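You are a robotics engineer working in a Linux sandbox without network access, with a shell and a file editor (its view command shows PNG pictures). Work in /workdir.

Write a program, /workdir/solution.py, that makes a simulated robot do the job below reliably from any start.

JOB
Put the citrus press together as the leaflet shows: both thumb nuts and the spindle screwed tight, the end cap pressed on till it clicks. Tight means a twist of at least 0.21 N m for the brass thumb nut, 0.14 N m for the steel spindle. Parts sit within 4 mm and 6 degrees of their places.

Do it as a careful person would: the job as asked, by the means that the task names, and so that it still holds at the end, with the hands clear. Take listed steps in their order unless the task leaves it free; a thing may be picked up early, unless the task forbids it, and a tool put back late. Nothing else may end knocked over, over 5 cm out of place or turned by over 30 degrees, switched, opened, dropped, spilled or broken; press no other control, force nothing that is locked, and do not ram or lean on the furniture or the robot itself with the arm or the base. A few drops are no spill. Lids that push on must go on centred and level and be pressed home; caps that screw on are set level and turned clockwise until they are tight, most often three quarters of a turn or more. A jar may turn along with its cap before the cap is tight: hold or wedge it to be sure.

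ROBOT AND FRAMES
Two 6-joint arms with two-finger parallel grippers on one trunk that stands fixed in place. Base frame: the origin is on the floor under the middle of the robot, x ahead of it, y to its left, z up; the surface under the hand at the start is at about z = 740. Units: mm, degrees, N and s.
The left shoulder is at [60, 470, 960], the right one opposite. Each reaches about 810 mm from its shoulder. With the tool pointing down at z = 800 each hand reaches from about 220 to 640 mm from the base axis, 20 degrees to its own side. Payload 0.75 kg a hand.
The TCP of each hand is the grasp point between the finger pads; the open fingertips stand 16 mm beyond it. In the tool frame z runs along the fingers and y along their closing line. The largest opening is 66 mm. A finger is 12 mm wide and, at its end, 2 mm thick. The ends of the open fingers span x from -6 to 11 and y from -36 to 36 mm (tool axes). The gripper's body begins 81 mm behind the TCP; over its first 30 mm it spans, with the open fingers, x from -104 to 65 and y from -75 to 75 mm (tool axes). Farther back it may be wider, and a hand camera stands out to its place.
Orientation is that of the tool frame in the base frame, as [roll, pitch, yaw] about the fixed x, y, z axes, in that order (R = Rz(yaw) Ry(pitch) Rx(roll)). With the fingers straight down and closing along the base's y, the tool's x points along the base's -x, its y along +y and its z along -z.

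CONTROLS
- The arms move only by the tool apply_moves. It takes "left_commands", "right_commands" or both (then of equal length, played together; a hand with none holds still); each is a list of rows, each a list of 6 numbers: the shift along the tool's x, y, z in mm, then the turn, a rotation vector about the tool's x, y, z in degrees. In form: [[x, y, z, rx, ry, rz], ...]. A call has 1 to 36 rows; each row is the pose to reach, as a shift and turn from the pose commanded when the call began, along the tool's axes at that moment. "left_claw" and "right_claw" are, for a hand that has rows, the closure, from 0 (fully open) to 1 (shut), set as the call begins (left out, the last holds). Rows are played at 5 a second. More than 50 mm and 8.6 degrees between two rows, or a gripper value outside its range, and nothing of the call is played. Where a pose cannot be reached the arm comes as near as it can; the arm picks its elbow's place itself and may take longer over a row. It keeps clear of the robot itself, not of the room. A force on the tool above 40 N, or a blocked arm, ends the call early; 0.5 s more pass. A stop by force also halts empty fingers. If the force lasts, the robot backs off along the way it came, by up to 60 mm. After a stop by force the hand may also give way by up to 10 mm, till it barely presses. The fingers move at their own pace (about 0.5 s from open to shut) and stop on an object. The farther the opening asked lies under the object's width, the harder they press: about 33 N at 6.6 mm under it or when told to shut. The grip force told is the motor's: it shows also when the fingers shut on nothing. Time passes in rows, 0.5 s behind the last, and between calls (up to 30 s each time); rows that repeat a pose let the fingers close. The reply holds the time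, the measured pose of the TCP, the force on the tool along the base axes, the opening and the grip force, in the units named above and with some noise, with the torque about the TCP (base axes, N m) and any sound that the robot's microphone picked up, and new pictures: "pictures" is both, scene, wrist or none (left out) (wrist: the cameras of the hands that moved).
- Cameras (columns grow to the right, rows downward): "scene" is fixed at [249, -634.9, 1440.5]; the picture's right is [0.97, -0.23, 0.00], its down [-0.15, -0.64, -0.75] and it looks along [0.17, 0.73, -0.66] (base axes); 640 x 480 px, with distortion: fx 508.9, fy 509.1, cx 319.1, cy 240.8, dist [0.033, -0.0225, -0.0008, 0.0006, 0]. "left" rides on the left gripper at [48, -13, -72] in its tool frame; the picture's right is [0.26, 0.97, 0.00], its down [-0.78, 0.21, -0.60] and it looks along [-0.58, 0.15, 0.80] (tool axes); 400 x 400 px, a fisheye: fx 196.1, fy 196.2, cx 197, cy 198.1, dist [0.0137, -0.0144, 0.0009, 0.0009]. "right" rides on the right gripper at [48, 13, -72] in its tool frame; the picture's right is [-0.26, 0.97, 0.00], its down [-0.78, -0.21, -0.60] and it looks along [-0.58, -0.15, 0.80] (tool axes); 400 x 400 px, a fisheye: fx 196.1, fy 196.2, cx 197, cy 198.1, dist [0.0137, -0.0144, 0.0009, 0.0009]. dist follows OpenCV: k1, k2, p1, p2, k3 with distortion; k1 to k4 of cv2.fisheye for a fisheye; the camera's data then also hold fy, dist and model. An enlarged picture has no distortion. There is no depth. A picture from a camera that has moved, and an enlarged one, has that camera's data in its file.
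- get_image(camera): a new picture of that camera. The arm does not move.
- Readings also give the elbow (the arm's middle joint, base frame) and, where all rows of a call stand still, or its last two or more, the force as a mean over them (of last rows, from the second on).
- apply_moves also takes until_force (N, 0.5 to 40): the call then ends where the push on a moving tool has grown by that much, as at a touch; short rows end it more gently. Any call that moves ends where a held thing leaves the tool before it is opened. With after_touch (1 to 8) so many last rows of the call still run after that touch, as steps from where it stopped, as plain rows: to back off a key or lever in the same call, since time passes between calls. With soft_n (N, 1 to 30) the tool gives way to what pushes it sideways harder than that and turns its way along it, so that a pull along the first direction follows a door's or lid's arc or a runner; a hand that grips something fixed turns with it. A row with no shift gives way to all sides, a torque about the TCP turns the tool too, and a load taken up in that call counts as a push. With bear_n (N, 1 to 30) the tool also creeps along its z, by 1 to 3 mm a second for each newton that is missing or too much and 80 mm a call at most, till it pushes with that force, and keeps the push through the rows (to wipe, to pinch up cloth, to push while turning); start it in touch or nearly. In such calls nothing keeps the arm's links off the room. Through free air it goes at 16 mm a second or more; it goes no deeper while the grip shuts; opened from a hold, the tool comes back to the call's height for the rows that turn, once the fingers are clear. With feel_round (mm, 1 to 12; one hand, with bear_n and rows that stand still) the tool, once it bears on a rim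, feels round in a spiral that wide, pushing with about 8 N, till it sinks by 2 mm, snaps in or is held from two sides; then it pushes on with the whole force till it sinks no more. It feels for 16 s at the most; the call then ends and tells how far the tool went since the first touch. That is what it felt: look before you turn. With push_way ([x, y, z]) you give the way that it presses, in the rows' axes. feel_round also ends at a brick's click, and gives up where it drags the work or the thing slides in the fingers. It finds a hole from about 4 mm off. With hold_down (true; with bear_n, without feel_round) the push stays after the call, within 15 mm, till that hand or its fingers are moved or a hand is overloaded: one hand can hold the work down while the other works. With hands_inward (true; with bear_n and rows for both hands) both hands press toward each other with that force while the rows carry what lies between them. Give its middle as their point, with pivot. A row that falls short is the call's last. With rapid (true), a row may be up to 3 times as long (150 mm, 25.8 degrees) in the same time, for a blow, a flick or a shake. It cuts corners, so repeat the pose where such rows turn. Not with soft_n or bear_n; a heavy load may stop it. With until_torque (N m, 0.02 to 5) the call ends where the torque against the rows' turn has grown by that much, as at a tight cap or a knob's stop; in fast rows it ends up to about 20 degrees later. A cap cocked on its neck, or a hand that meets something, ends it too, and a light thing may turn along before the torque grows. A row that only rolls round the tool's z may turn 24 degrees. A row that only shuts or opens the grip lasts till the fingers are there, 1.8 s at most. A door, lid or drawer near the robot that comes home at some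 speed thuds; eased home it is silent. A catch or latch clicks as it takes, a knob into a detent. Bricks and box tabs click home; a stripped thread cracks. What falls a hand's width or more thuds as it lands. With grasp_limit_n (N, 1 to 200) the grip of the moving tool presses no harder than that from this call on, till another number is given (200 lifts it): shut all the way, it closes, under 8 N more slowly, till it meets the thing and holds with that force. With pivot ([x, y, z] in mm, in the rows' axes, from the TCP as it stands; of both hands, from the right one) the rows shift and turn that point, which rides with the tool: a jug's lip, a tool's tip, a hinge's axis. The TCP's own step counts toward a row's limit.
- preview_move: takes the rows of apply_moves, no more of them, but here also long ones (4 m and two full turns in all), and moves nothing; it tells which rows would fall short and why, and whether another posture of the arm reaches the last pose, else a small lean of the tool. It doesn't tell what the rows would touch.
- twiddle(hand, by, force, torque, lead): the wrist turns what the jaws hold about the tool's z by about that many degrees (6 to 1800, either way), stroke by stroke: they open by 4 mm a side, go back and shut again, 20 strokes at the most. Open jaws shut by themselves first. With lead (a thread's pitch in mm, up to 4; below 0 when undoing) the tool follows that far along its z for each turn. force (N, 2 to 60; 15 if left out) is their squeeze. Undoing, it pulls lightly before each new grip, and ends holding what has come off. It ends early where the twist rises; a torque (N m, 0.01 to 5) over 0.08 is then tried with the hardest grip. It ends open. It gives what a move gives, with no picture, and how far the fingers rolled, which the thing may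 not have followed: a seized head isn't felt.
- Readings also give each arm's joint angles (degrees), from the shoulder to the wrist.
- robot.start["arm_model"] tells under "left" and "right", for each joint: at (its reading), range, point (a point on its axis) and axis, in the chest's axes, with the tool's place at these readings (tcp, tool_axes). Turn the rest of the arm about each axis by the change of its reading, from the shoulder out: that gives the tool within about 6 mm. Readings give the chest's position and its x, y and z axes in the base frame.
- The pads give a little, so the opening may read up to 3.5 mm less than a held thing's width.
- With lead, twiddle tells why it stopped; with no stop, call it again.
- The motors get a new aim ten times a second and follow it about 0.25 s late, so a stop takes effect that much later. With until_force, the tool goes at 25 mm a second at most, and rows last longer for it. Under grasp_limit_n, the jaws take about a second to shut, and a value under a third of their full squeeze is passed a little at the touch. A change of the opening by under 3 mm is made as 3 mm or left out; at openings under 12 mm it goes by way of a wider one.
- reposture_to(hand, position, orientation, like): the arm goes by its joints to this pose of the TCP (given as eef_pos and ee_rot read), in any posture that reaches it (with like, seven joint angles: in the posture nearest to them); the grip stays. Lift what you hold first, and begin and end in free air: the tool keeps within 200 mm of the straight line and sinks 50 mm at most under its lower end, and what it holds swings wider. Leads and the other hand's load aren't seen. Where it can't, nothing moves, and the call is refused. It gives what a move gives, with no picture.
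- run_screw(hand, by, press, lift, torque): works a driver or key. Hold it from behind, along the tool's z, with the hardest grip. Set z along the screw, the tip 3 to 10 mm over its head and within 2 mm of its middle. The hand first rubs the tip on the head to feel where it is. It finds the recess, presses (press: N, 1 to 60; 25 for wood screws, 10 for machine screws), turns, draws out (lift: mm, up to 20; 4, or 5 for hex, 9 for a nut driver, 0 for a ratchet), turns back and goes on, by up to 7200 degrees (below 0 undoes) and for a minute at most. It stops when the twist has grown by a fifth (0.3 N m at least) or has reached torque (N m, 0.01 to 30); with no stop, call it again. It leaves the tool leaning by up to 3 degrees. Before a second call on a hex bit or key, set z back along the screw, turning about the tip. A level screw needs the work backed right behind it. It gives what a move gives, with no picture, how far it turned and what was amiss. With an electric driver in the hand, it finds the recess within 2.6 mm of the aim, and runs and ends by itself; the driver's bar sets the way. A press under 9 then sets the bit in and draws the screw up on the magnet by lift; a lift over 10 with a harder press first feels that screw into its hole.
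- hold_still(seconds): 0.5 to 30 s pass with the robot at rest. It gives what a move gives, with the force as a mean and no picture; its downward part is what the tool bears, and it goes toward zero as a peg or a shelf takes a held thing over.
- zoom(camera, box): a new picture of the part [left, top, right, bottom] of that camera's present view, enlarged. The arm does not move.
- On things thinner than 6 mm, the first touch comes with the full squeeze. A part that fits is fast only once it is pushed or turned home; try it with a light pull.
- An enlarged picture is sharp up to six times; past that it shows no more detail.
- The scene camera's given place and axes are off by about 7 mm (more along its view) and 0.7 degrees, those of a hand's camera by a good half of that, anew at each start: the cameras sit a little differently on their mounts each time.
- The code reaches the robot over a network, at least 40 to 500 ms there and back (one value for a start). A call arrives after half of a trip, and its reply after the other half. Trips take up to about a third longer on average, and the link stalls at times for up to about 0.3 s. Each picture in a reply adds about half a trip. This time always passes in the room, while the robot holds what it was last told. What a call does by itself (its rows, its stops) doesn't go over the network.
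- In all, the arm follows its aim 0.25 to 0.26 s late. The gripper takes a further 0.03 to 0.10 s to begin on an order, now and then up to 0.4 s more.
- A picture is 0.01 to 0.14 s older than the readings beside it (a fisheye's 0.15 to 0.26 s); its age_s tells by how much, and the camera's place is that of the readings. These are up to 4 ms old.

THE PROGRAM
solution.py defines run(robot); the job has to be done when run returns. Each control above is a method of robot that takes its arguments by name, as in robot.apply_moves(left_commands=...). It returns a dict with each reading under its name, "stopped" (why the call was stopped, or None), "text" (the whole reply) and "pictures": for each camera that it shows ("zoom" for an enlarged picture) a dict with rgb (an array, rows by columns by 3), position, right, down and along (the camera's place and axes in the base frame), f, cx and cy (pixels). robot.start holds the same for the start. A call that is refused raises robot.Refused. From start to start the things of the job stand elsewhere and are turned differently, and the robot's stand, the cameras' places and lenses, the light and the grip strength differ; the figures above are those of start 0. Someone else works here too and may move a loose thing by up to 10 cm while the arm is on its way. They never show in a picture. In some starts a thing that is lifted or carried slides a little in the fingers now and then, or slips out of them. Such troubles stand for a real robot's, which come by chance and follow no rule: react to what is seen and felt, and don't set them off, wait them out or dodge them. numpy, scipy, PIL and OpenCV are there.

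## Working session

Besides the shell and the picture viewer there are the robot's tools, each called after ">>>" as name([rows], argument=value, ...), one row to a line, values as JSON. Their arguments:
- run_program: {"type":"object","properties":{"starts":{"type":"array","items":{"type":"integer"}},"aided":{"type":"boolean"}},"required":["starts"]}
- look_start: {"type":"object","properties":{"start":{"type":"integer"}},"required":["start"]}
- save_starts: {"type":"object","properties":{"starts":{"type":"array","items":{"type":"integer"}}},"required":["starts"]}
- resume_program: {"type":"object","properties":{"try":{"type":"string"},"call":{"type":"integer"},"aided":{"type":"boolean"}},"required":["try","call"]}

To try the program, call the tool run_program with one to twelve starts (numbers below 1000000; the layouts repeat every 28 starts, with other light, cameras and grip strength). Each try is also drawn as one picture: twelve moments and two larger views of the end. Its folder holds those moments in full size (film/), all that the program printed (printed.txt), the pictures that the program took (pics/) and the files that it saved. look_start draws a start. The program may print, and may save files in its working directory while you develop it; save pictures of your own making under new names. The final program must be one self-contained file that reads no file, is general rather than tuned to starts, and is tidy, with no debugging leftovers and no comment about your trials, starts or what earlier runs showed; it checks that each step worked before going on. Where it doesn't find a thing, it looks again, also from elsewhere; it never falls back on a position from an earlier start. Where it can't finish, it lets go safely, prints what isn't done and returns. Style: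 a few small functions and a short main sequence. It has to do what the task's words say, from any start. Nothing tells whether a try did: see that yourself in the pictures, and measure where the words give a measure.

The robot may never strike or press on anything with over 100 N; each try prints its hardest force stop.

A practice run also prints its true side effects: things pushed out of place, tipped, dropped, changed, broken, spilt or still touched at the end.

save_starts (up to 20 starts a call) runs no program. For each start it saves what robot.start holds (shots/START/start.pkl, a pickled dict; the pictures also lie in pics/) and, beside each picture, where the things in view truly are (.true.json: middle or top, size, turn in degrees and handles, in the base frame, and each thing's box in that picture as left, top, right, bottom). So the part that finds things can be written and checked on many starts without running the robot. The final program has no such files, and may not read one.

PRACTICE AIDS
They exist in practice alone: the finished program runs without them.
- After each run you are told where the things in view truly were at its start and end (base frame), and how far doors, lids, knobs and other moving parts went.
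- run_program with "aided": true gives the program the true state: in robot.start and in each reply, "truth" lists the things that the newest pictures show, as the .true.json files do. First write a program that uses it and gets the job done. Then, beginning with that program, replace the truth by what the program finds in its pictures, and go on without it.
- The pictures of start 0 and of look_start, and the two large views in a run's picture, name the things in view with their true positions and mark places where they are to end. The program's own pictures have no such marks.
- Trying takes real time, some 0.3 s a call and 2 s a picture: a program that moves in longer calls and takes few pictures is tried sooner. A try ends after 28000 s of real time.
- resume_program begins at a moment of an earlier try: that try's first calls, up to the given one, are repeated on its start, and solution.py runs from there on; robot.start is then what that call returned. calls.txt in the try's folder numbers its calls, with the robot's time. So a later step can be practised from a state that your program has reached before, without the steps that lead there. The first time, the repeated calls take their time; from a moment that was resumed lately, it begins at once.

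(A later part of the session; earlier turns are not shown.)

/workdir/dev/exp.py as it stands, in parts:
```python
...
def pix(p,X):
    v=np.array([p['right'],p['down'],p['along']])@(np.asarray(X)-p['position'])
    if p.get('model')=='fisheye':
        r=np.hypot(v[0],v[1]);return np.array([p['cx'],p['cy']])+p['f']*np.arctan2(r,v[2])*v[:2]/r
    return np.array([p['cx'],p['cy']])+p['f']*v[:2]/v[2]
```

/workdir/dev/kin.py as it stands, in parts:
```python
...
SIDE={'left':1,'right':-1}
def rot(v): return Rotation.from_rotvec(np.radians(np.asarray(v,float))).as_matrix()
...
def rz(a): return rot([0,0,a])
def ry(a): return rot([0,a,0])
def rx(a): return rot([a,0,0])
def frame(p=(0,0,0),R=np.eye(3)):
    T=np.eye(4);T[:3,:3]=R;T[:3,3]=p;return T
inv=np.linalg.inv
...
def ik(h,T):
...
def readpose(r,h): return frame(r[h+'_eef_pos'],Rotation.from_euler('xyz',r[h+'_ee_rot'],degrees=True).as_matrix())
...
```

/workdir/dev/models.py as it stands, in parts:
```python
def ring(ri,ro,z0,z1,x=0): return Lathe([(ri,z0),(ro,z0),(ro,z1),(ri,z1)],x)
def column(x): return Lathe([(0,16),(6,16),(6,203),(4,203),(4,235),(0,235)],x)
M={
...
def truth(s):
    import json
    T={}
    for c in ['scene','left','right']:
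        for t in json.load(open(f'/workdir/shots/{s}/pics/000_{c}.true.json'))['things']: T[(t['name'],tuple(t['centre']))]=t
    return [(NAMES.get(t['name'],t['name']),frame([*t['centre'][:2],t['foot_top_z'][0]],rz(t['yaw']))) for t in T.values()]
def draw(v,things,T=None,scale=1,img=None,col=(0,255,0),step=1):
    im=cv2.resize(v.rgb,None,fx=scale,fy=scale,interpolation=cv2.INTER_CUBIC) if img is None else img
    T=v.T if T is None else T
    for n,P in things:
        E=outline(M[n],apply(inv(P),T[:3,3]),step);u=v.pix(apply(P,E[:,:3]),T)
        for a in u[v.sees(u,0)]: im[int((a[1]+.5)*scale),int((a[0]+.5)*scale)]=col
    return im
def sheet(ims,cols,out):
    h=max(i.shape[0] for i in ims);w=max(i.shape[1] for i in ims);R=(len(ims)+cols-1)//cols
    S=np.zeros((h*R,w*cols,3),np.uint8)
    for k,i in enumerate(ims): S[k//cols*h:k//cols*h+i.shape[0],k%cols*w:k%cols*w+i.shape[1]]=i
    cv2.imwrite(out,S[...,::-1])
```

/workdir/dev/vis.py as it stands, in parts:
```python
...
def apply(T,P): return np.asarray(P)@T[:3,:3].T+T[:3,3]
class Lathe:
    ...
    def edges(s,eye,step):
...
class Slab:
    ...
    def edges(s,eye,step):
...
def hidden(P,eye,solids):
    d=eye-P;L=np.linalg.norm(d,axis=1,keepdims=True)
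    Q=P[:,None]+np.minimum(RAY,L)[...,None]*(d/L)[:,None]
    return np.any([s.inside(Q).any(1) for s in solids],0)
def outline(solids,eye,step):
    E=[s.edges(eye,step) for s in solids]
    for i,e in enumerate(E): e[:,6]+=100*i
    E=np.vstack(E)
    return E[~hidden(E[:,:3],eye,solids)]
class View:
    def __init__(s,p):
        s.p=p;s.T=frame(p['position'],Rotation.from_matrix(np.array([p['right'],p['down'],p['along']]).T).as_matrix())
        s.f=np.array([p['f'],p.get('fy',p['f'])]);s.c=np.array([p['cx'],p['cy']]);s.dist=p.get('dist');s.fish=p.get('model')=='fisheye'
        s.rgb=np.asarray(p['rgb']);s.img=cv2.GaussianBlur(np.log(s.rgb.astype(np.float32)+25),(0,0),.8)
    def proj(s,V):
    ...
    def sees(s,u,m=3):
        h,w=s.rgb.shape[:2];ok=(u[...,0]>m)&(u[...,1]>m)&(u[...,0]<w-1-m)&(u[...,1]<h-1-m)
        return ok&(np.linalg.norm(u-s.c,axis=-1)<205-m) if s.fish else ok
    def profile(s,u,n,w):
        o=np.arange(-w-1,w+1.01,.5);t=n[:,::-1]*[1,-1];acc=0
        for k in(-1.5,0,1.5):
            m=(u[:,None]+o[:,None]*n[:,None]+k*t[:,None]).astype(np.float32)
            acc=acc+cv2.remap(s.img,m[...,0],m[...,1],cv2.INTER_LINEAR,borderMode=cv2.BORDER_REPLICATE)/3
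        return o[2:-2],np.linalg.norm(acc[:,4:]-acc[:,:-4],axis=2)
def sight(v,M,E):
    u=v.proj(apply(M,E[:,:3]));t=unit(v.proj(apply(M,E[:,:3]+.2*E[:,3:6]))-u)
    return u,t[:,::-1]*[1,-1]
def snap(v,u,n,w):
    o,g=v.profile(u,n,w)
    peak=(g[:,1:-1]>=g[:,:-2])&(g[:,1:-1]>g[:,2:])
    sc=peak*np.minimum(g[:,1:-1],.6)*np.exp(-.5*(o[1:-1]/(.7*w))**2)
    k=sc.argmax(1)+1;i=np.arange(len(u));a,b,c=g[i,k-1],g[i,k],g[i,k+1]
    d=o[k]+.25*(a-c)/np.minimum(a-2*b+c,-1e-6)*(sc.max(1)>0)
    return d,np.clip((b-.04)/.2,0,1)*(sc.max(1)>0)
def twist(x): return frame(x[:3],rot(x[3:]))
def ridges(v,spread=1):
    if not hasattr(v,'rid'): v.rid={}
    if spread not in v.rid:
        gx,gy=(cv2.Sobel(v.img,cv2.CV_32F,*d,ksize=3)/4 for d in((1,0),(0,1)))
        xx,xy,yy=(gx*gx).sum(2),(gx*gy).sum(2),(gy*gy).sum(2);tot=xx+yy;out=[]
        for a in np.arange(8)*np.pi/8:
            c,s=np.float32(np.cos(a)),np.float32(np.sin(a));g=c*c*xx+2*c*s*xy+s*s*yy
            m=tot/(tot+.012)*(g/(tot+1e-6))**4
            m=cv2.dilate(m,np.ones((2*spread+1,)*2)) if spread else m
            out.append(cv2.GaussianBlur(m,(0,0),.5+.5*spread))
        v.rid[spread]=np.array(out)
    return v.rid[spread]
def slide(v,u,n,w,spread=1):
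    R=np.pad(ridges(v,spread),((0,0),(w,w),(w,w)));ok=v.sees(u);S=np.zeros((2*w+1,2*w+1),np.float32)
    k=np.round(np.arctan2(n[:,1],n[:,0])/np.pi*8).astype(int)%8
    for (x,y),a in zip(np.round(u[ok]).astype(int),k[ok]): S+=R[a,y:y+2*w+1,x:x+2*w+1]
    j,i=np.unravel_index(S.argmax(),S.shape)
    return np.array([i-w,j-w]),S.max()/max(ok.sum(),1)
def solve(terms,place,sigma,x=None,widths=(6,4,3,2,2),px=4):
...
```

View /workdir/v/a.png

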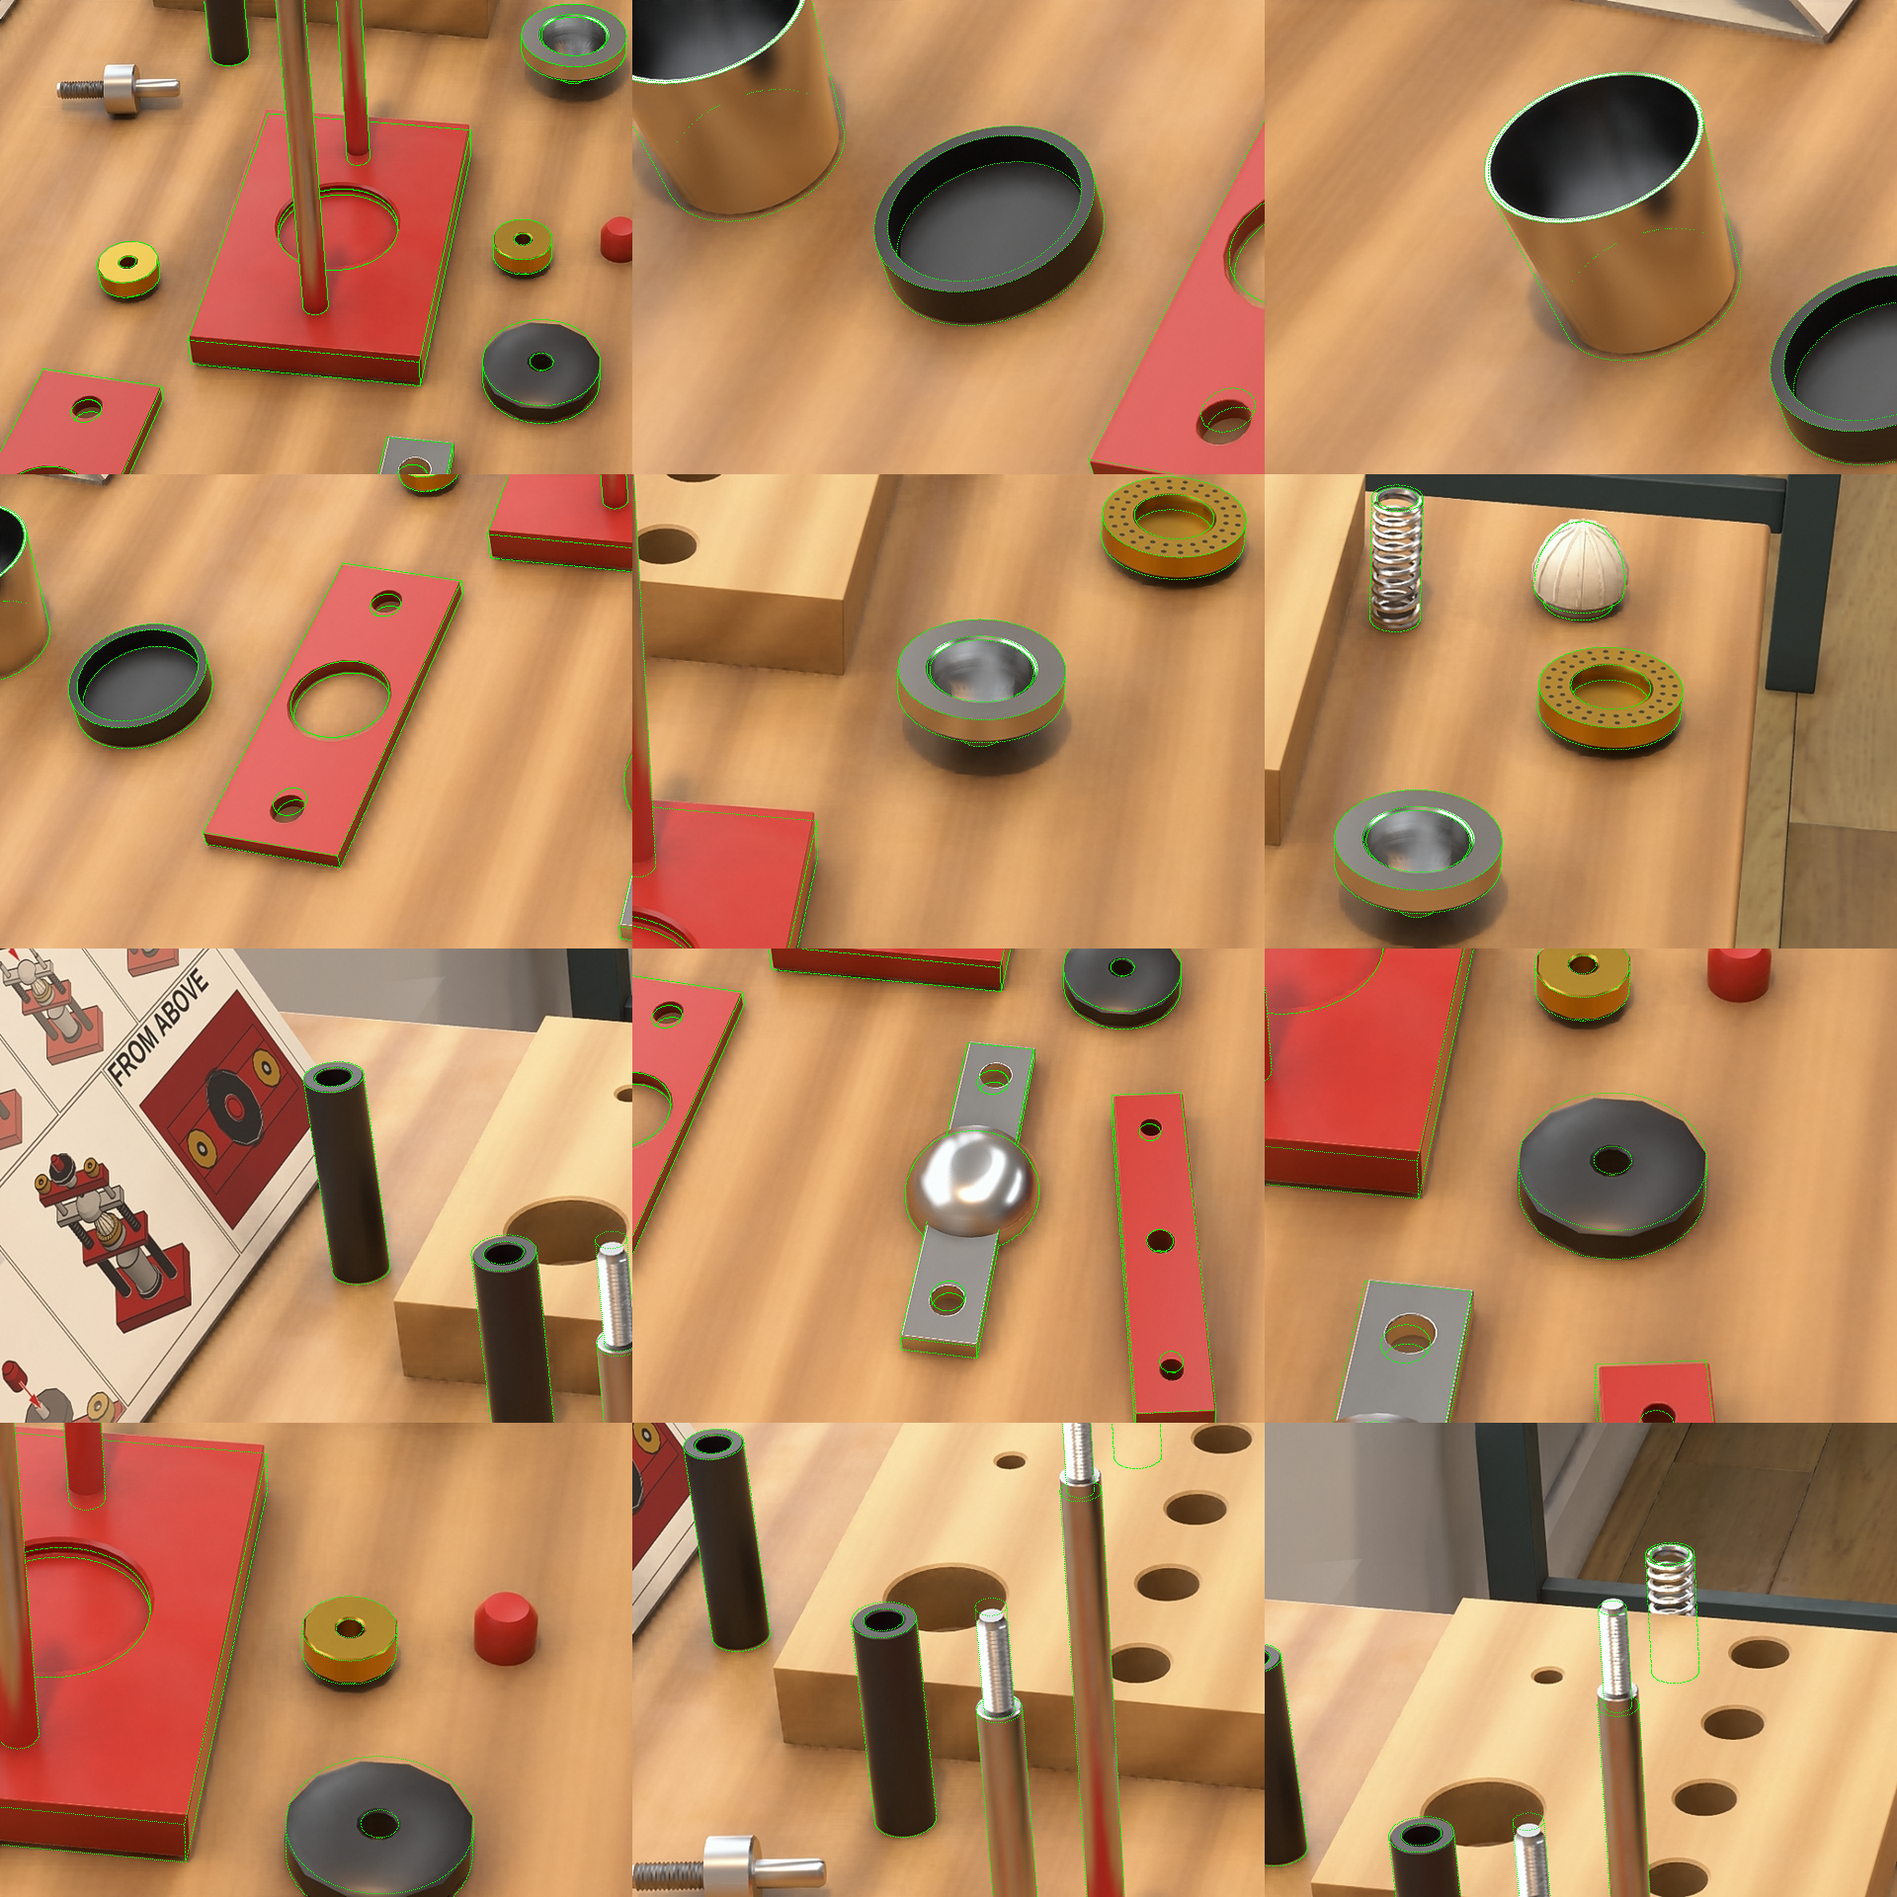

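```bash
cd /workdir; cat > dev/pfit.py <<'E'
def pfit(build,x,sigma,widths=(10,8,6,4,3,3,2,2),px=5):
    "build(x)->list of (view,solids,M)"
    x=np.array(x,float);x0=x.copy();sigma=np.array(sigma,float)
    for w in widths:
        B=build(x);Bs=[build(x+1e-5*e) for e in np.eye(len(x))];J=[];D=[];W=[]
        for k,(v,s,m) in enumerate(B):
            eye=inv(m)[:3,3];step=max(.41,px*np.linalg.norm(m[:3,3])/v.f[0])*1.0123
            E=np.vstack([a.edges(eye,step) for a in s]);u,n=sight(v,m,E);ok=v.sees(u)&~hidden(E[:,:3],eye,s)
            if hasattr(v,'mask'): ok[ok]=~v.mask[u[ok,1].astype(int),u[ok,0].astype(int)]
            if not ok.any(): continue
            d,wt=snap(v,u[ok],n[ok],w);cols=[]
            for b in Bs:
                if b[k][1] is s or all(same(a,c) for a,c in zip(b[k][1],s)): E2=E
                else: E2=np.vstack([a.edges(eye,step) for a in b[k][1]])
                if len(E2)!=len(E): E2=E
                cols.append(((v.proj(apply(b[k][2],E2[ok,:3]))-u[ok])*n[ok]).sum(1)*1e5)
            J.append(np.array(cols).T);D.append(d);W.append(wt)
        J,D,W=np.vstack(J),np.concatenate(D),np.concatenate(W);dx=0*x
        for c in(.6*w,.4*w,.3*w,.3*w):
            r=D-J@dx;ww=W/(1+(r/c)**2)**2;H=J.T@(J*ww[:,None])+np.diag(sigma**-2.)
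            dx=np.linalg.solve(H,J.T@(ww*D)-(x-x0)/sigma**2)
        x=x+dx
    return x,np.sqrt(np.diag(inv(H)))
def same(a,b):
    if isinstance(a,Lathe): return (a.p==b.p).all() and (a.c==b.c).all()
    return (a.hx,a.hy,a.z0,a.z1,list(a.holes))==(b.hx,b.hy,b.z0,b.z1,list(b.holes))
E
cat > dev/t3.py <<'E'
for f in 'kin vis models pfit'.split(): exec(open(f'/workdir/dev/{f}.py').read())
np.set_printoptions(precision=2,suppress=True,linewidth=200)
st,LOG=pickle.load(open('/workdir/runs/005_start1/log.pkl','rb'))
V=[View(r['pictures']['zoom']) for n,k,c,r in LOG if n=='zoom' and k['camera']=='scene']
Wv=[View(r['pictures']['zoom']) for n,k,c,r in LOG if n=='zoom' and k['camera']!='scene']
T,th=pickle.load(open('/workdir/v/cal1.pkl','rb'))
th+= [('cap',frame([307,110,740])),('spindle',frame([594,29,753],rz(11)@ry(-90))@frame([0,0,-34]))]
wi=dict(zip('dish bracket cone sieve reamer spring plate bridge wheel'.split(),Wv))
def col(x,h,r,zs,rt,zt): return Lathe([(0,h),(r,h),(r,zs),(rt,zs),(rt,zt-1),(rt-1,zt),(0,zt)],x)
P={
'base':([18,30,14,58,6,204,4,234],lambda h,rr,zr,x,r,zs,rt,zt:[Slab(85,55,0,h,[(0,0,rr,zr)]),col(-x,h,r,zs,rt,zt),col(x,h,r,zs,rt,zt)]),
'dish':([29,14,25.5,3,28.5],lambda a,h,b,c,d:[Lathe([(0,0),(d,0),(a,h),(b,h),(b,c),(0,c)])]),
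'beaker':([23,28,60,26.8],lambda a,b,h,c:[Lathe([(0,0),(a,0),(b,h),(c,h),(a-1.5,2),(0,2)])]),
'bracket':([76,29,8,58,7,21],lambda a,b,h,x,r,R:[Slab(a,b,0,h,[(-x,0,r,0),(x,0,r,0),(0,0,R,0)])]),
'cone':([7,19,29,29,19.3],lambda a,z,R,h,r:[Lathe([(4,0),(a,0),(20,z),(R,z),(R,h),(r,h),(18,28),(18,21)])]),
'sieve':([6,27,16,15.3,9],lambda z,R,h,r,zb:[Lathe([(0,0),(17,0),(17,z),(R,z),(R,h),(r,h),(r,zb),(0,zb)])]),
'sleeve':([6.8,11,85],lambda a,b,h:[ring(a,b,0,h)]),
'spring':([7.5,10,55],lambda a,b,h:[ring(a,b,0,h)]),
'plate':([76,15,8,58,7,28,26,20.,11.,22],lambda a,b,h,x,r,R,r1,r2,r3,H:[Slab(a,b,0,h,[(-x,0,r,0),(x,0,r,0)]),Lathe([(0,0),(R,0),(R,4),(r1,10),(r2,16.5),(r3,21),(0,H)])]),
'bridge':([76,15,14,58,4.5,5.3],lambda a,b,h,x,r,R:[Slab(a,b,0,h,[(-x,0,r,0),(x,0,r,0),(0,0,R,0)])]),
'wheel':([5.5,27.4,10,12,26],lambda a,b,h,H,c:[Lathe([(a,0),(c,0),(b,2),(b,h),(a,H)])]),
'nut':([4.2,14.7,5,15],lambda r,R,z,h:[Lathe([(r,0),(9,0),(9,z),(R,z),(R,h),(r,h)])]),
'cap':([10,13,7,19],lambda R,z,r,h:[Lathe([(5,0),(R,0),(R,z),(r,h),(0,h),(0,12),(5,12)])]),
'spindle':([5,26,13,44,5,68],lambda a,z,R,z2,b,h:[Lathe([(0,0),(a,0),(a,z),(R,z),(R,z2),(b,z2),(b,h),(0,h)])]),
}
import sys
ims=[]
for n,Pw in th:
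    if n not in P: continue
    x0,mk=P[n];k=len(x0)
    vs=[v for v in V if any(v.sees(v.pix(apply(Pw,[a,0,b]),T),-30) for a,b in([(0,0),(58,230),(-58,230)] if n=='base' else [(0,0)]))]
    if n in('cap','spindle'):
        v=vs[-1 if n=='cap' else 1];m=inv(T)@Pw;E=outline(mk(*x0),inv(m)[:3,3],1);sh,sc=slide(v,*sight(v,m,E),60)
        u=v.pix(Pw[:3,3],T)+sh;d=T[:3,:3]@[*((u-v.c)/v.f),1];Pw[:3,3]=T[:3,3]+d*(Pw[2,3]-T[2,3])/d[2]
    w=wi.pop(n,None) if n!='spring' else None
    if w is not None:
        m=inv(w.T)@Pw;E=outline(mk(*x0),inv(m)[:3,3],1);sh,sc=slide(w,*sight(w,m,E),60,2)
        Tw=w.T@twist([0,0,0,np.degrees(sh[1]/w.f[0]),-np.degrees(sh[0]/w.f[0]),0])
        y,_,_=solve([(w,mk(*x0))],lambda y:[inv(Tw@twist(y))@Pw],[8]*3+[3]*3,widths=(15,12,8,6,4,3));Tw=Tw@twist(y)
    def build(x):
        s=mk(*x[:k]);Q=frame([*x[k:k+2],0])@Pw@frame(R=rz(x[k+2]) if n!='spindle' else rx(x[k+2]))
        return [(v,s,inv(T)@Q) for v in vs]+([(w,s,inv(Tw@twist(x[k+3:]))@Q)] if w is not None else [])
    x,sd=pfit(build,list(x0)+[0]*9,[.7]*k+[1,1,2]+[3]*3+[2]*3)
    print(n,x[:k],'sd',sd[:k],x[k:k+3],Pw[:3,3])
    if w is not None or n in('cap','spindle','base'):
        v,s,m=build(x)[-1 if w is not None or n!='spindle' else 1];M['tmp']=s;ims.append(draw(v,[('tmp',m)],np.eye(4),step=.7)[:400,:400] if w is not None else draw(v,[('tmp',m)],np.eye(4),step=.7)[40:440,120:520])
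sheet(ims,4,'/workdir/v/a.png')
E
time python3 dev/t3.py
```

```text
base [ 19.25  29.69  14.37  58.11   5.92 205.9    3.98 234.49] sd [0.07 0.05 0.11 0.05 0.01 0.06 0.02 0.06] [-0.07  0.03  0.67] [449.08 123.   740.  ]
dish [29.   13.34 25.42  2.35 28.82] sd [0.02 0.1  0.02 0.12 0.06] [ 0.38 -0.5   0.  ] [627.96 314.   740.  ]
beaker [22.46 28.04 59.04 26.62] sd [0.05 0.02 0.09 0.03] [ 0.54 -1.01  0.  ] [708.   295.98 740.  ]
bracket [75.77 28.81  7.84 58.    6.82 22.22] sd [0.06 0.03 0.08 0.06 0.04 0.04] [0.12 0.54 0.28] [539.06 308.   740.  ]
cone [ 6.8  19.58 28.98 28.6  19.3 ] sd [0.62 0.09 0.03 0.08 0.7 ] [ 0.03 -0.39 -0.  ] [352.   -38.99 740.  ]
sieve [ 7.04 26.93 16.12 15.66  8.5 ] sd [0.12 0.03 0.1  0.03 0.13] [-0.26  0.3  -0.  ] [ 294.96 -163.    740.  ]
sleeve [ 6.34 10.79 84.34] sd [0.11 0.03 0.11] [ 0.45 -0.72  0.  ] [ 642.03 -130.99  740.  ]
spring [ 9.19  9.36 54.82] sd [0.11 0.07 0.43] [ 0.07  0.24 -0.  ] [ 519. -287.  740.]
sleeve [ 6.3  10.67 84.21] sd [0.09 0.03 0.11] [-0.16 -0.1   0.  ] [548.01 -28.   740.  ]
spring [ 8.45  9.08 53.8 ] sd [0.1  0.05 0.15] [-0.59 -1.6   0.  ] [ 385. -222.  740.]
plate [76.05 15.03  8.7  57.96  6.76 27.98 27.39 20.   11.   22.  ] sd [0.07 0.03 0.13 0.06 0.04 0.09 0.07 0.7  0.7  0.7 ] [-0.43 -0.36 -0.3 ] [380.96 321.98 740.  ]
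bridge [75.79 14.75 13.63 57.99  4.5   5.59] sd [0.07 0.03 0.17 0.08 0.06 0.06] [-0.4   0.13 -0.59] [298.97 342.01 740.  ]
wheel [ 5.42 27.19 10.22 11.3  26.33] sd [0.03 0.03 0.16 0.17 0.13] [0.27 0.53 0.  ] [336.01 193.   740.  ]
nut [ 4.15 14.62  5.81 14.82] sd [0.07 0.03 0.15 0.14] [-0.36  0.03 -0.  ] [356.97 115.   740.  ]
nut [ 4.23 14.36  5.28 14.82] sd [0.21 0.12 0.29 0.26] [-0.39  0.17 -0.  ] [546. 162. 740.]
cap [ 9.75 12.11  6.99 16.25] sd [0.05 0.27 0.05 0.11] [ 0.11 -2.9   0.  ] [309.5  101.73 740.  ]
spindle [ 4.61 28.02 13.33 43.16  5.06 66.98] sd [0.05 0.37 0.06 0.37 0.05 0.38] [-0.6   0.24 -0.06] [627.89  35.02 753.  ]
real	0m4.730s
user	0m4.636s
sys	0m0.264s
```

View /workdir/v/a.png

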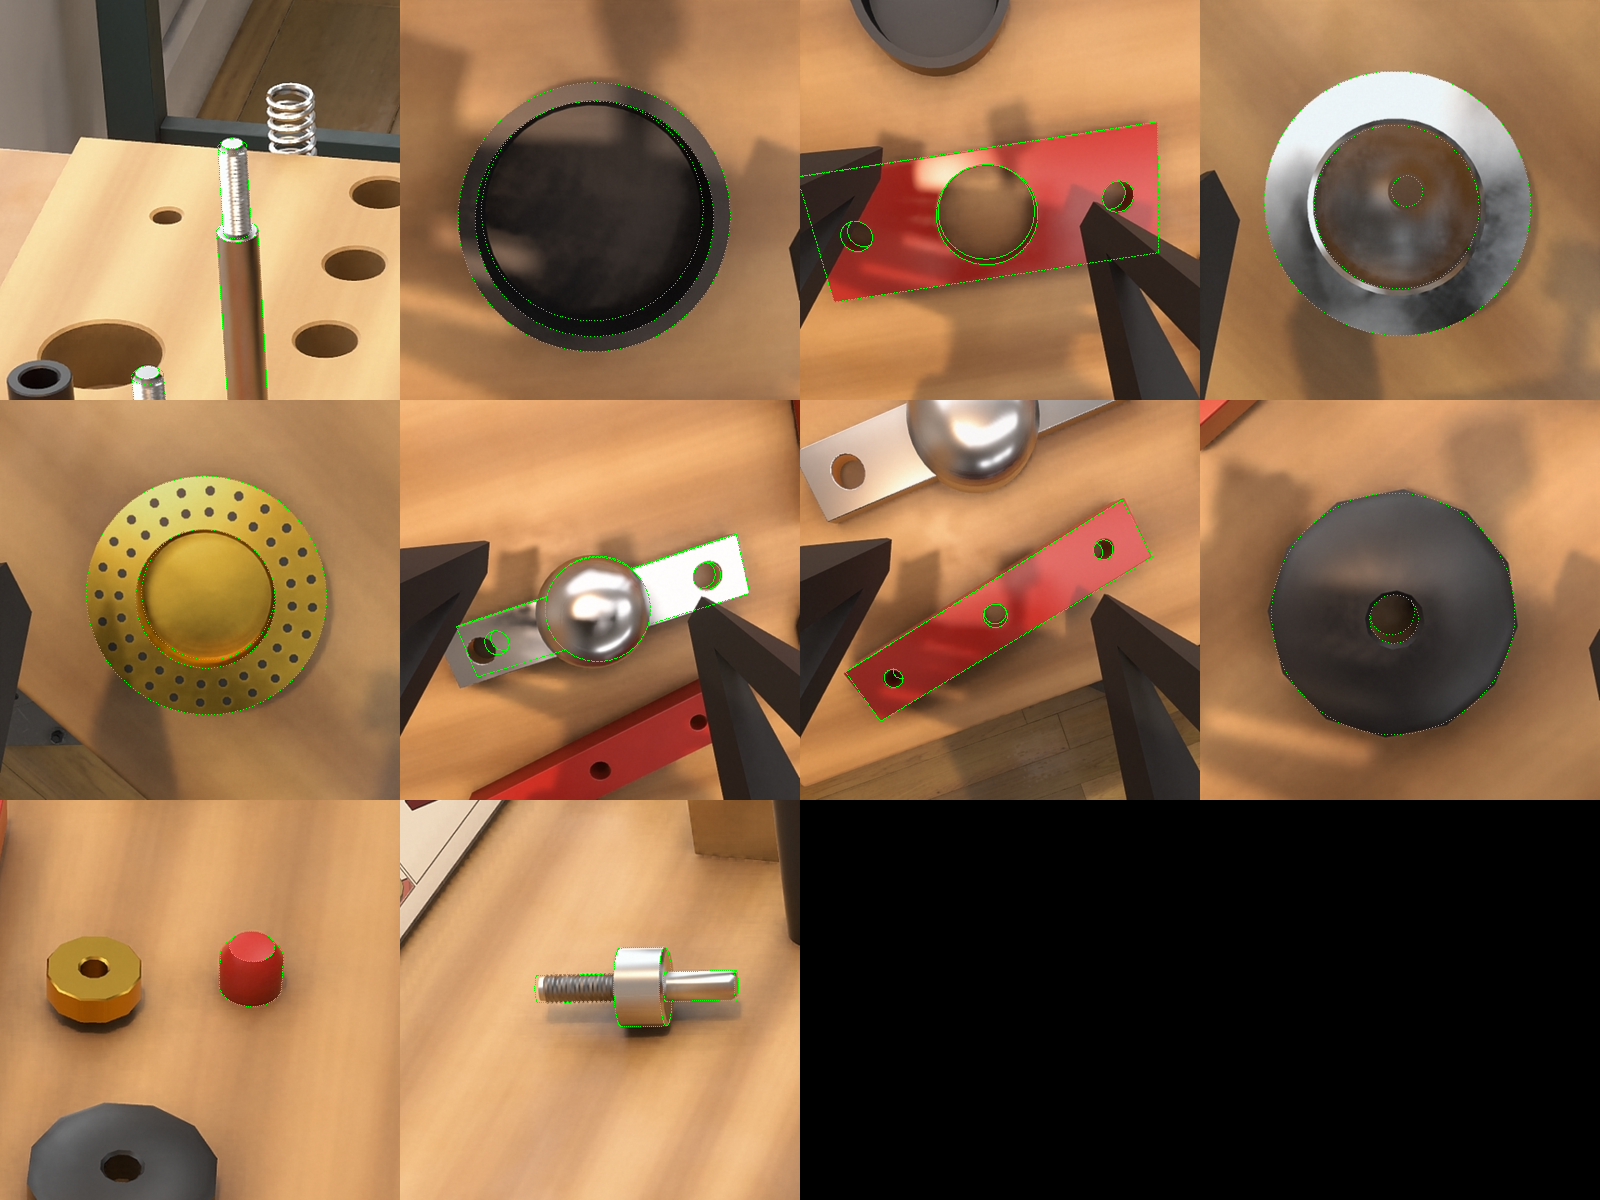

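```bash
cd /workdir; python3 - <<'E'
s=open('dev/models.py').read()
a=s.index("def column");b=s.index("NAMES=")
s=s[:a]+'''def column(x): return Lathe([(0,20),(6,20),(6,206.5),(4,206.5),(4,234),(3,235),(0,235)],x)
M={
'base':[Slab(85,55,0,20,[(0,0,29.8,15)]),column(-58),column(58)],
'dish':[Lathe([(0,0),(29,0),(29,14),(25.4,14),(25.4,3),(0,3)])],
'beaker':[Lathe([(0,0),(22.5,0),(28,60),(26.6,60),(21.2,2),(0,2)])],
'bracket':[Slab(76,29,0,8,[(-58,0,6.8,0),(58,0,6.8,0),(0,0,22.2,0)])],
'cone':[Lathe([(4,0),(7,0),(20,19.5),(29,19.5),(29,29),(19.3,29),(18.3,28),(18.3,21)])],
'sieve':[Lathe([(0,0),(17,0),(17,7),(27,7),(27,16),(15.6,16),(15.6,9),(0,9)])],
'reamer':[Lathe([(0,0),(14,0),(14,6),(18,6),(18,11),(16.5,19),(13.5,26),(9,31.5),(3.5,35),(0,35)])],
'sleeve':[ring(6.6,11,0,85)],
'spring':[ring(8,9.8,0,55)],
'plate':[Slab(76,15,0,8,[(-58,0,6.8,0),(58,0,6.8,0)]),Lathe([(0,0),(28,0),(28,4),(27,10),(20,16.5),(11,21),(0,22)])],
'bridge':[Slab(76,15,0,14,[(-58,0,4.5,0),(58,0,4.5,0),(0,0,5.5,0)])],
'wheel':[ring(5.5,27.4,0,11.5)],
'nut':[Lathe([(4.2,0),(9,0),(9,5.5),(14.7,5.5),(14.7,15),(4.2,15)])],
'cap':[Lathe([(5,0),(10,0),(10,13),(7,17),(0,17),(0,12),(5,12)])],
'spindle':[Lathe([(0,0),(4.8,0),(4.8,27.5),(13,27.5),(13,43),(5,43),(5,67),(0,67)])],
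'rack':[Slab(100,100,0,35)],
}
'''+s[b:]
open('dev/models.py','w').write(s)
s=open('dev/vis.py').read()
s=s.replace("s.img=cv2.GaussianBlur(np.log(s.rgb.astype(np.float32)+25),(0,0),.8)","s.img=cv2.GaussianBlur(s.rgb.astype(np.float32),(0,0),.8)\n        s.lvl=cv2.GaussianBlur(s.img.mean(2),(0,0),2.5)+30")
s=s.replace("return o[2:-2],np.linalg.norm(acc[:,4:]-acc[:,:-4],axis=2)","return o[2:-2],np.linalg.norm(acc[:,4:]-acc[:,:-4],axis=2)/s.lvl[u[:,1].astype(int),u[:,0].astype(int)][:,None]")
s=s.replace("ksize=3)/4 for","ksize=3)/(4*v.lvl[...,None]) for")
open('dev/vis.py','w').write(s)
E
cat > dev/t4.py <<'E'
for f in 'kin vis models'.split(): exec(open(f'/workdir/dev/{f}.py').read())
import sys,itertools
np.set_printoptions(precision=2,suppress=True,linewidth=200)
S=int(sys.argv[1])
st,LOG=pickle.load(open(f'/workdir/runs/004_start{S}/log.pkl','rb'))
th=[t for t in truth(S) if t[0] not in('spring',)]
out=[]
for h in SIDE:
    L=[(View(r['pictures'][h]),r,c) for n,k,c,r in LOG if n=='get_image' and k['camera']==h]
    mask=cv2.dilate(np.uint8(np.percentile([v.rgb.max(2) for v,r,c in L],85,axis=0)<125),np.ones((7,7)))>0
    for v,r,c in L:
        v.mask=mask;P=[];Tn=[]
        for n,Q in th:
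            E=outline(M[n],apply(inv(Q),v.T[:3,3]),4);P.append(apply(Q,E[:,:3]));Tn.append(E[:,3:6]@Q[:3,:3].T)
        E=np.c_[np.vstack(P),np.vstack(Tn)];u,n=sight(v,inv(v.T),E);ok=v.sees(u,12);ok[ok]=~mask[u[ok,1].astype(int),u[ok,0].astype(int)]
        E=E[ok];n=n[ok]
        if len(E)<200: continue
        k=np.round(np.arctan2(n[:,1],n[:,0])/np.pi*8).astype(int)%8;R=ridges(v,1);best=(0,)
        C=apply(inv(v.T),E[:,:3])
        G=np.array(list(itertools.product(np.arange(-7,7.1,.7),repeat=3)));Rs=rot(G)
        u=np.clip(v.proj(np.einsum('nj,gjk->gnk',C[::3],Rs)),0,399).round().astype(int)
        sc=R[k[::3],u[...,1],u[...,0]].mean(1);x=np.r_[0,0,0,G[sc.argmax()]]
        x,info,H=solve([(v,M[n]) for n,Q in th],lambda x:[inv(v.T@twist(x))@Q for n,Q in th],[15]*3+[5]*3,x,widths=(6,5,4,3,2,2,1.5,1.5),px=2)
        good=np.concatenate([(abs(i[3])<.7)*(i[4]>.3) for i in info if i]).mean()
        sd=np.sqrt(np.diag(inv(H)));Tt=v.T@twist(x);Rd=readpose(r,h)
        Tool=Tt@inv(v.T)@Rd
        out.append(dict(h=h,cam=Tt,camr=v.T,read=Rd,q=ik(h,Rd),H=H,good=good,cmd=c[h],F=r[h+'_ft_force']))
        if len(sys.argv)>2: print(h,len(E),round(good,2),ik(h,Rd).round(),'dp',Tool[:3,3]-Rd[:3,3],'dq',ik(h,Tool)-ik(h,Rd) if ik(h,Tool) is not None else None,sd[[0,3]])
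pickle.dump(out,open(f'/workdir/v/poses{S}.pkl','wb'))
E
python3 dev/t4.py 1 & python3 dev/t4.py 0 v; wait
```

```text
left 1678 0.75 [-26.  15.  70.   0.  95. 110.] dp [1.39 1.22 3.37] dq [ 1.48  1.58 -2.9  -2.76  3.11 -1.01] [1.25 0.11]
left 1039 0.67 [-34.   4.  98. -27.  65. 100.] dp [-0.67  4.37  4.34] dq [ 1.7  -0.31  0.23 -2.96  1.53 -1.08] [0.68 0.08]
left 1331 0.68 [ -47.   41.   36.   24.  107. -139.] dp [0.87 2.43 0.65] dq [ 1.25  2.49 -5.35 -2.37  3.97 -0.03] [0.3  0.07]
left 1605 0.69 [-20.   5.  80.   0.  96. -29.] dp [-2.58 -2.15  3.86] dq [ 0.93  0.69 -1.57 -2.64  2.28 -1.59] [1.31 0.1 ]
left 1872 0.65 [-13. -31. 125. -33.  64. -47.] dp [-0.59 -3.21  7.78] dq [ 1.1   0.58 -1.28 -2.54  2.2  -2.17] [1.79 0.12]
left 1773 0.65 [-55.  31.  52.  13.  94. -31.] dp [-2.61  5.95  0.37] dq [ 1.13 -0.33  0.12 -2.55  1.46 -1.37] [0.44 0.1 ]
left 1582 0.76 [-17.   1.  91.   0.  90. 119.] dp [ 0.86 -0.32  3.45] dq [ 1.55  1.23 -2.09 -2.83  2.5  -0.93] [1.04 0.1 ]
left 1083 0.68 [-36.  32.  44.  13.  85.  35.] dp [-1.85  5.88 -0.6 ] dq [ 1.41  0.15 -0.81 -3.    1.9  -1.12] [0.5  0.08]
left 1125 0.74 [-32.   9.  78.   4.  98. -79.] dp [-1.86 -0.16  3.15] dq [ 1.24  0.82 -1.69 -2.74  2.36 -1.18] [1.44 0.29]
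left 1108 0.72 [-12.  28.  57.   0.  96.  10.] dp [-1.08 -1.26  5.67] dq [ 0.89  1.33 -3.23 -2.62  3.39 -1.51] [0.87 0.14]
left 1652 0.66 [-19.   9.  85.  10.  70.  73.] dp [-1.69  1.51  1.3 ] dq [ 1.18  0.64 -1.61 -2.75  2.44 -1.21] [0.77 0.1 ]
left 1744 0.62 [-19. -12. 109. -32.  88. -20.] dp [-2.39  1.36  6.18] dq [ 1.89 -0.28  0.27 -2.96  1.59 -0.62] [1.96 0.14]
left 1545 0.68 [ -44.   18.   61.   -0.  102. -121.] dp [-1.8   2.31  3.34] dq [ 1.23  0.54 -1.39 -2.65  2.17 -1.29] [0.84 0.07]
left 794 0.68 [-37.  36.  46.  -6.  74.  27.] dp [-0.7   5.8   0.92] dq [ 1.36  0.17 -0.62 -2.96  1.92 -1.3 ] [0.24 0.06]
left 863 0.67 [-33.  10.  90.   9.  46.  15.] dp [-1.54  6.09 -2.24] dq [ 1.26 -0.06 -0.16 -2.92  1.53 -1.4 ] [0.64 0.12]
left 1431 0.7 [-20.   1.  96.   0.  85. -19.] dp [-2.83 -1.06  2.7 ] dq [ 1.29  0.37 -0.9  -2.87  1.87 -1.19] [1.11 0.13]
left 1747 0.61 [-62.   9.  86.  12.  89. -50.] dp [-3.03  2.25 -0.32] dq [ 0.91  0.71 -1.11 -2.3   2.24 -1.62] [0.79 0.11]
left 1889 0.73 [-12.  -3.  93.  -7.  82. 121.] dp [ 0.46 -0.46  4.37] dq [ 1.51  1.06 -1.91 -2.93  2.51 -1.1 ] [1.5 0.1]
left 504 0.77 [ -38.   -7.  126.   -0.   62. -134.] dp [-2.35  2.61  3.61] dq [ 2.07 -0.33 -0.35 -3.03  1.76 -0.11] [1.46 0.31]
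left 897 0.75 [-22.  14. 109.   5.  60. 133.] dp [0.17 2.34 2.41] dq [ 1.7   0.55 -1.41 -2.94  2.32 -0.66] [0.37 0.14]
left 278 0.82 [ -27.   23.   90.   23.   95. -146.] dp [-1.05 -1.31  1.74] dq [ 1.04  0.94 -2.03 -2.42  2.36 -1.07] [2.26 0.35]
left 791 0.71 [ -19.   38.   60.    0.   84. -100.] dp [-0.43 -0.47  4.41] dq [ 0.93  0.91 -2.41 -2.61  2.77 -1.68] [0.7  0.14]
left 737 0.74 [ -25.   29.   82.   10.   72. -132.] dp [-0.2   1.06  1.48] dq [ 1.21  0.85 -1.96 -2.83  2.52 -1.21] [0.42 0.1 ]
left 838 0.68 [-29.  26.  81.  18.  83.   0.] dp [-2.65  2.59  1.74] dq [ 1.39  0.42 -1.39 -2.95  2.29 -0.8 ] [0.72 0.12]
left 1295 0.76 [-27.  18. 102.   0.  63.  27.] dp [-1.84  2.28  3.07] dq [ 1.39  0.06 -0.68 -2.71  1.97 -1.37] [0.28 0.08]
left 1374 0.65 [-19.  -8. 141. -56.  38. 114.] dp [3.64 1.11 7.15] dq [ 1.82 -0.19 -0.54 -1.81  2.32 -2.44] [0.35 0.1 ]
left 722 0.77 [ -20.   -1.  115.    0.   65. -104.] dp [-1.37  0.5   3.04] dq [ 1.88  0.18 -0.79 -3.35  1.77 -0.42] [0.69 0.27]
left 791 0.79 [-17.  20.  95.   0.  67. -39.] dp [-0.44 -0.16  2.95] dq [ 1.35  0.67 -1.59 -3.18  2.53 -1.07] [0.37 0.12]
left 866 0.7 [-50.  -7. 133.  53.  53. -52.] dp [-2.65 12.69 -4.04] dq [ 1.69 -0.38  0.52 -2.18  0.64 -1.68] [0.66 0.13]
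left 806 0.73 [-20.  -3. 126.   0.  59. -31.] dp [-1.22 -0.69  2.69] dq [ 1.66  0.52 -1.13 -3.1   2.21 -0.73] [0.71 0.11]
left 1452 0.75 [   2.   16.  118.  -51.   54. -149.] dp [9.69 2.49 8.31] dq [ 1.68  1.15 -2.19 -2.19  3.18 -2.33] [0.34 0.08]
left 1575 0.66 [ -7.   1. 127. -56.  40.  79.] dp [4.76 2.25 8.5 ] dq [ 1.54  0.16 -1.28 -1.25  2.69 -3.33] [0.36 0.1 ]
left 838 0.69 [-18.  26.  89.  -0.  66.  34.] dp [-0.75  1.54  3.64] dq [ 1.33  0.54 -1.59 -2.87  2.75 -1.33] [0.45 0.09]
left 1128 0.74 [-16.  17.  99.  -5.  64. -31.] dp [0.52 0.24 3.4 ] dq [ 1.55  0.8  -1.67 -3.29  2.71 -0.9 ] [0.36 0.1 ]
left 1198 0.67 [-31. -10. 138.   1.  32. -70.] dp [-0.66  3.91  0.23] dq [ 1.87  0.11 -0.53 -3.65  1.83 -0.  ] [0.54 0.1 ]
right 937 0.66 [ 52.  22.  56.   0. 103.  98.] dp [ 0.84 -2.18  3.98] dq [-1.16  1.19 -2.61  2.17  2.81 -0.64] [0.94 0.1 ]
right 365 0.67 [ 39.  25.  60. -22.  73.   1.] dp [-0.67 -5.42  1.39] dq [-1.1   0.66 -2.2   2.44  2.95 -1.43] [1.46 0.17]
right 1541 0.58 [ 31.  26.  59.  -0.  96. -86.] dp [-0.68 -6.18  2.84] dq [-1.6   0.24 -0.89  2.41  1.94 -1.19] [0.72 0.12]
right 631 0.71 [ 55.  16.  80. -27.  78.  47.] dp [-2.4  -6.32 -2.99] dq [-1.01 -0.33  0.4   2.17  0.82 -0.41] [0.96 0.24]
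right 1486 0.65 [ 39.  23.  68.  11.  62. -41.] dp [-0.17 -7.84  2.64] dq [-1.51 -0.31 -0.1   2.67  1.91 -1.21] [0.41 0.09]
right 286 0.58 [40. -3. 92.  0. 92. 86.] dp [-6.    1.34  1.84] dq [-0.1  -0.24 -0.04  1.57  0.98  0.43] [2.86 0.7 ]
right 670 0.55 [ 72.  12.  81. -39.  85. 111.] dp [ 2.8  -9.04 -2.35] dq [-1.78 -0.55  0.06  2.88  0.7  -1.09] [1.14 0.17]
right 355 0.66 [ 47.  17.  63.  -0. 101. 143.] dp [ 8.78 -6.92  1.89] dq [-2.97  1.71 -2.86  3.44  2.8  -2.58] [4.04 0.57]
right 377 0.66 [ 58.  18.  71. -11. 100.  99.] dp [-0.54 -2.21  0.64] dq [-1.1   0.57 -1.11  2.11  1.71 -0.6 ] [2.27 0.27]
right 603 0.65 [ 39.   8.  89. -23.  45.  15.] dp [-0.27 -8.96 -2.58] dq [-1.4  -0.31  0.01  3.03  1.3  -1.37] [1.11 0.13]
right 1156 0.62 [33. 28. 61. 19. 64. 47.] dp [ 0.53 -4.66  5.09] dq [-1.26  0.43 -1.56  2.45  2.66 -0.57] [0.46 0.06]
right 587 0.5 [ 44.   8.  84. -25. 100.  -4.] dp [-6.32 -0.66  1.28] dq [-0.32  0.15 -0.7   1.71  2.08  0.13] [1.46 0.16]
right 845 0.63 [ 56.  17.  66. -19.  99.  40.] dp [-4.57 -5.51 -1.17] dq [-0.83 -0.82  1.    2.11  0.61 -0.09] [1.09 0.31]
right 351 0.63 [ 28.  12. 103.  -5.  44.  17.] dp [ 0.36 -5.51  4.27] dq [-1.41  0.13 -1.6   2.78  3.17 -1.72] [2.07 0.48]
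right 1153 0.57 [  11.    0.  121.   15.   60. -112.] dp [ 6.61 -4.64  4.86] dq [-2.57  2.28 -3.35  2.16  4.59 -1.66] [1.25 0.15]
right 1857 0.59 [ 48.   4. 128. -41.  42. -25.] dp [ 1.12 -8.49 -0.12] dq [-1.55 -0.02 -0.59  2.78  1.41 -1.84] [0.53 0.07]
right 473 0.57 [  35.   12.  112.   -0.   57. -109.] dp [ 2.15 -3.76  3.86] dq [-1.76  0.37 -1.37  2.29  2.49 -1.63] [0.59 0.16]
right 325 0.56 [ 54.   0. 137. -46.  35.  61.] dp [ -0.08 -10.72   2.43] dq [-1.34 -0.95 -0.03  3.1   1.82 -1.88] [0.47 0.14]
right 581 0.6 [  21.    4.  112.   -0.   65. -114.] dp [ 2.29 -3.66  2.38] dq [-2.12  1.08 -1.83  2.66  2.63 -2.22] [1.23 0.26]
right 581 0.59 [  21.   -2.  118.   -0.   66. -107.] dp [-1.36 -2.95  4.26] dq [-1.66 -0.1  -0.73  2.09  1.91 -1.23] [1.13 0.22]
right 235 0.53 [ 11.  -1. 124.  20.  50.  12.] dp [ 2.34 -1.81  0.62] dq [-2.4   1.42 -1.27  3.81  2.7  -2.66] [1.38 0.44]
```

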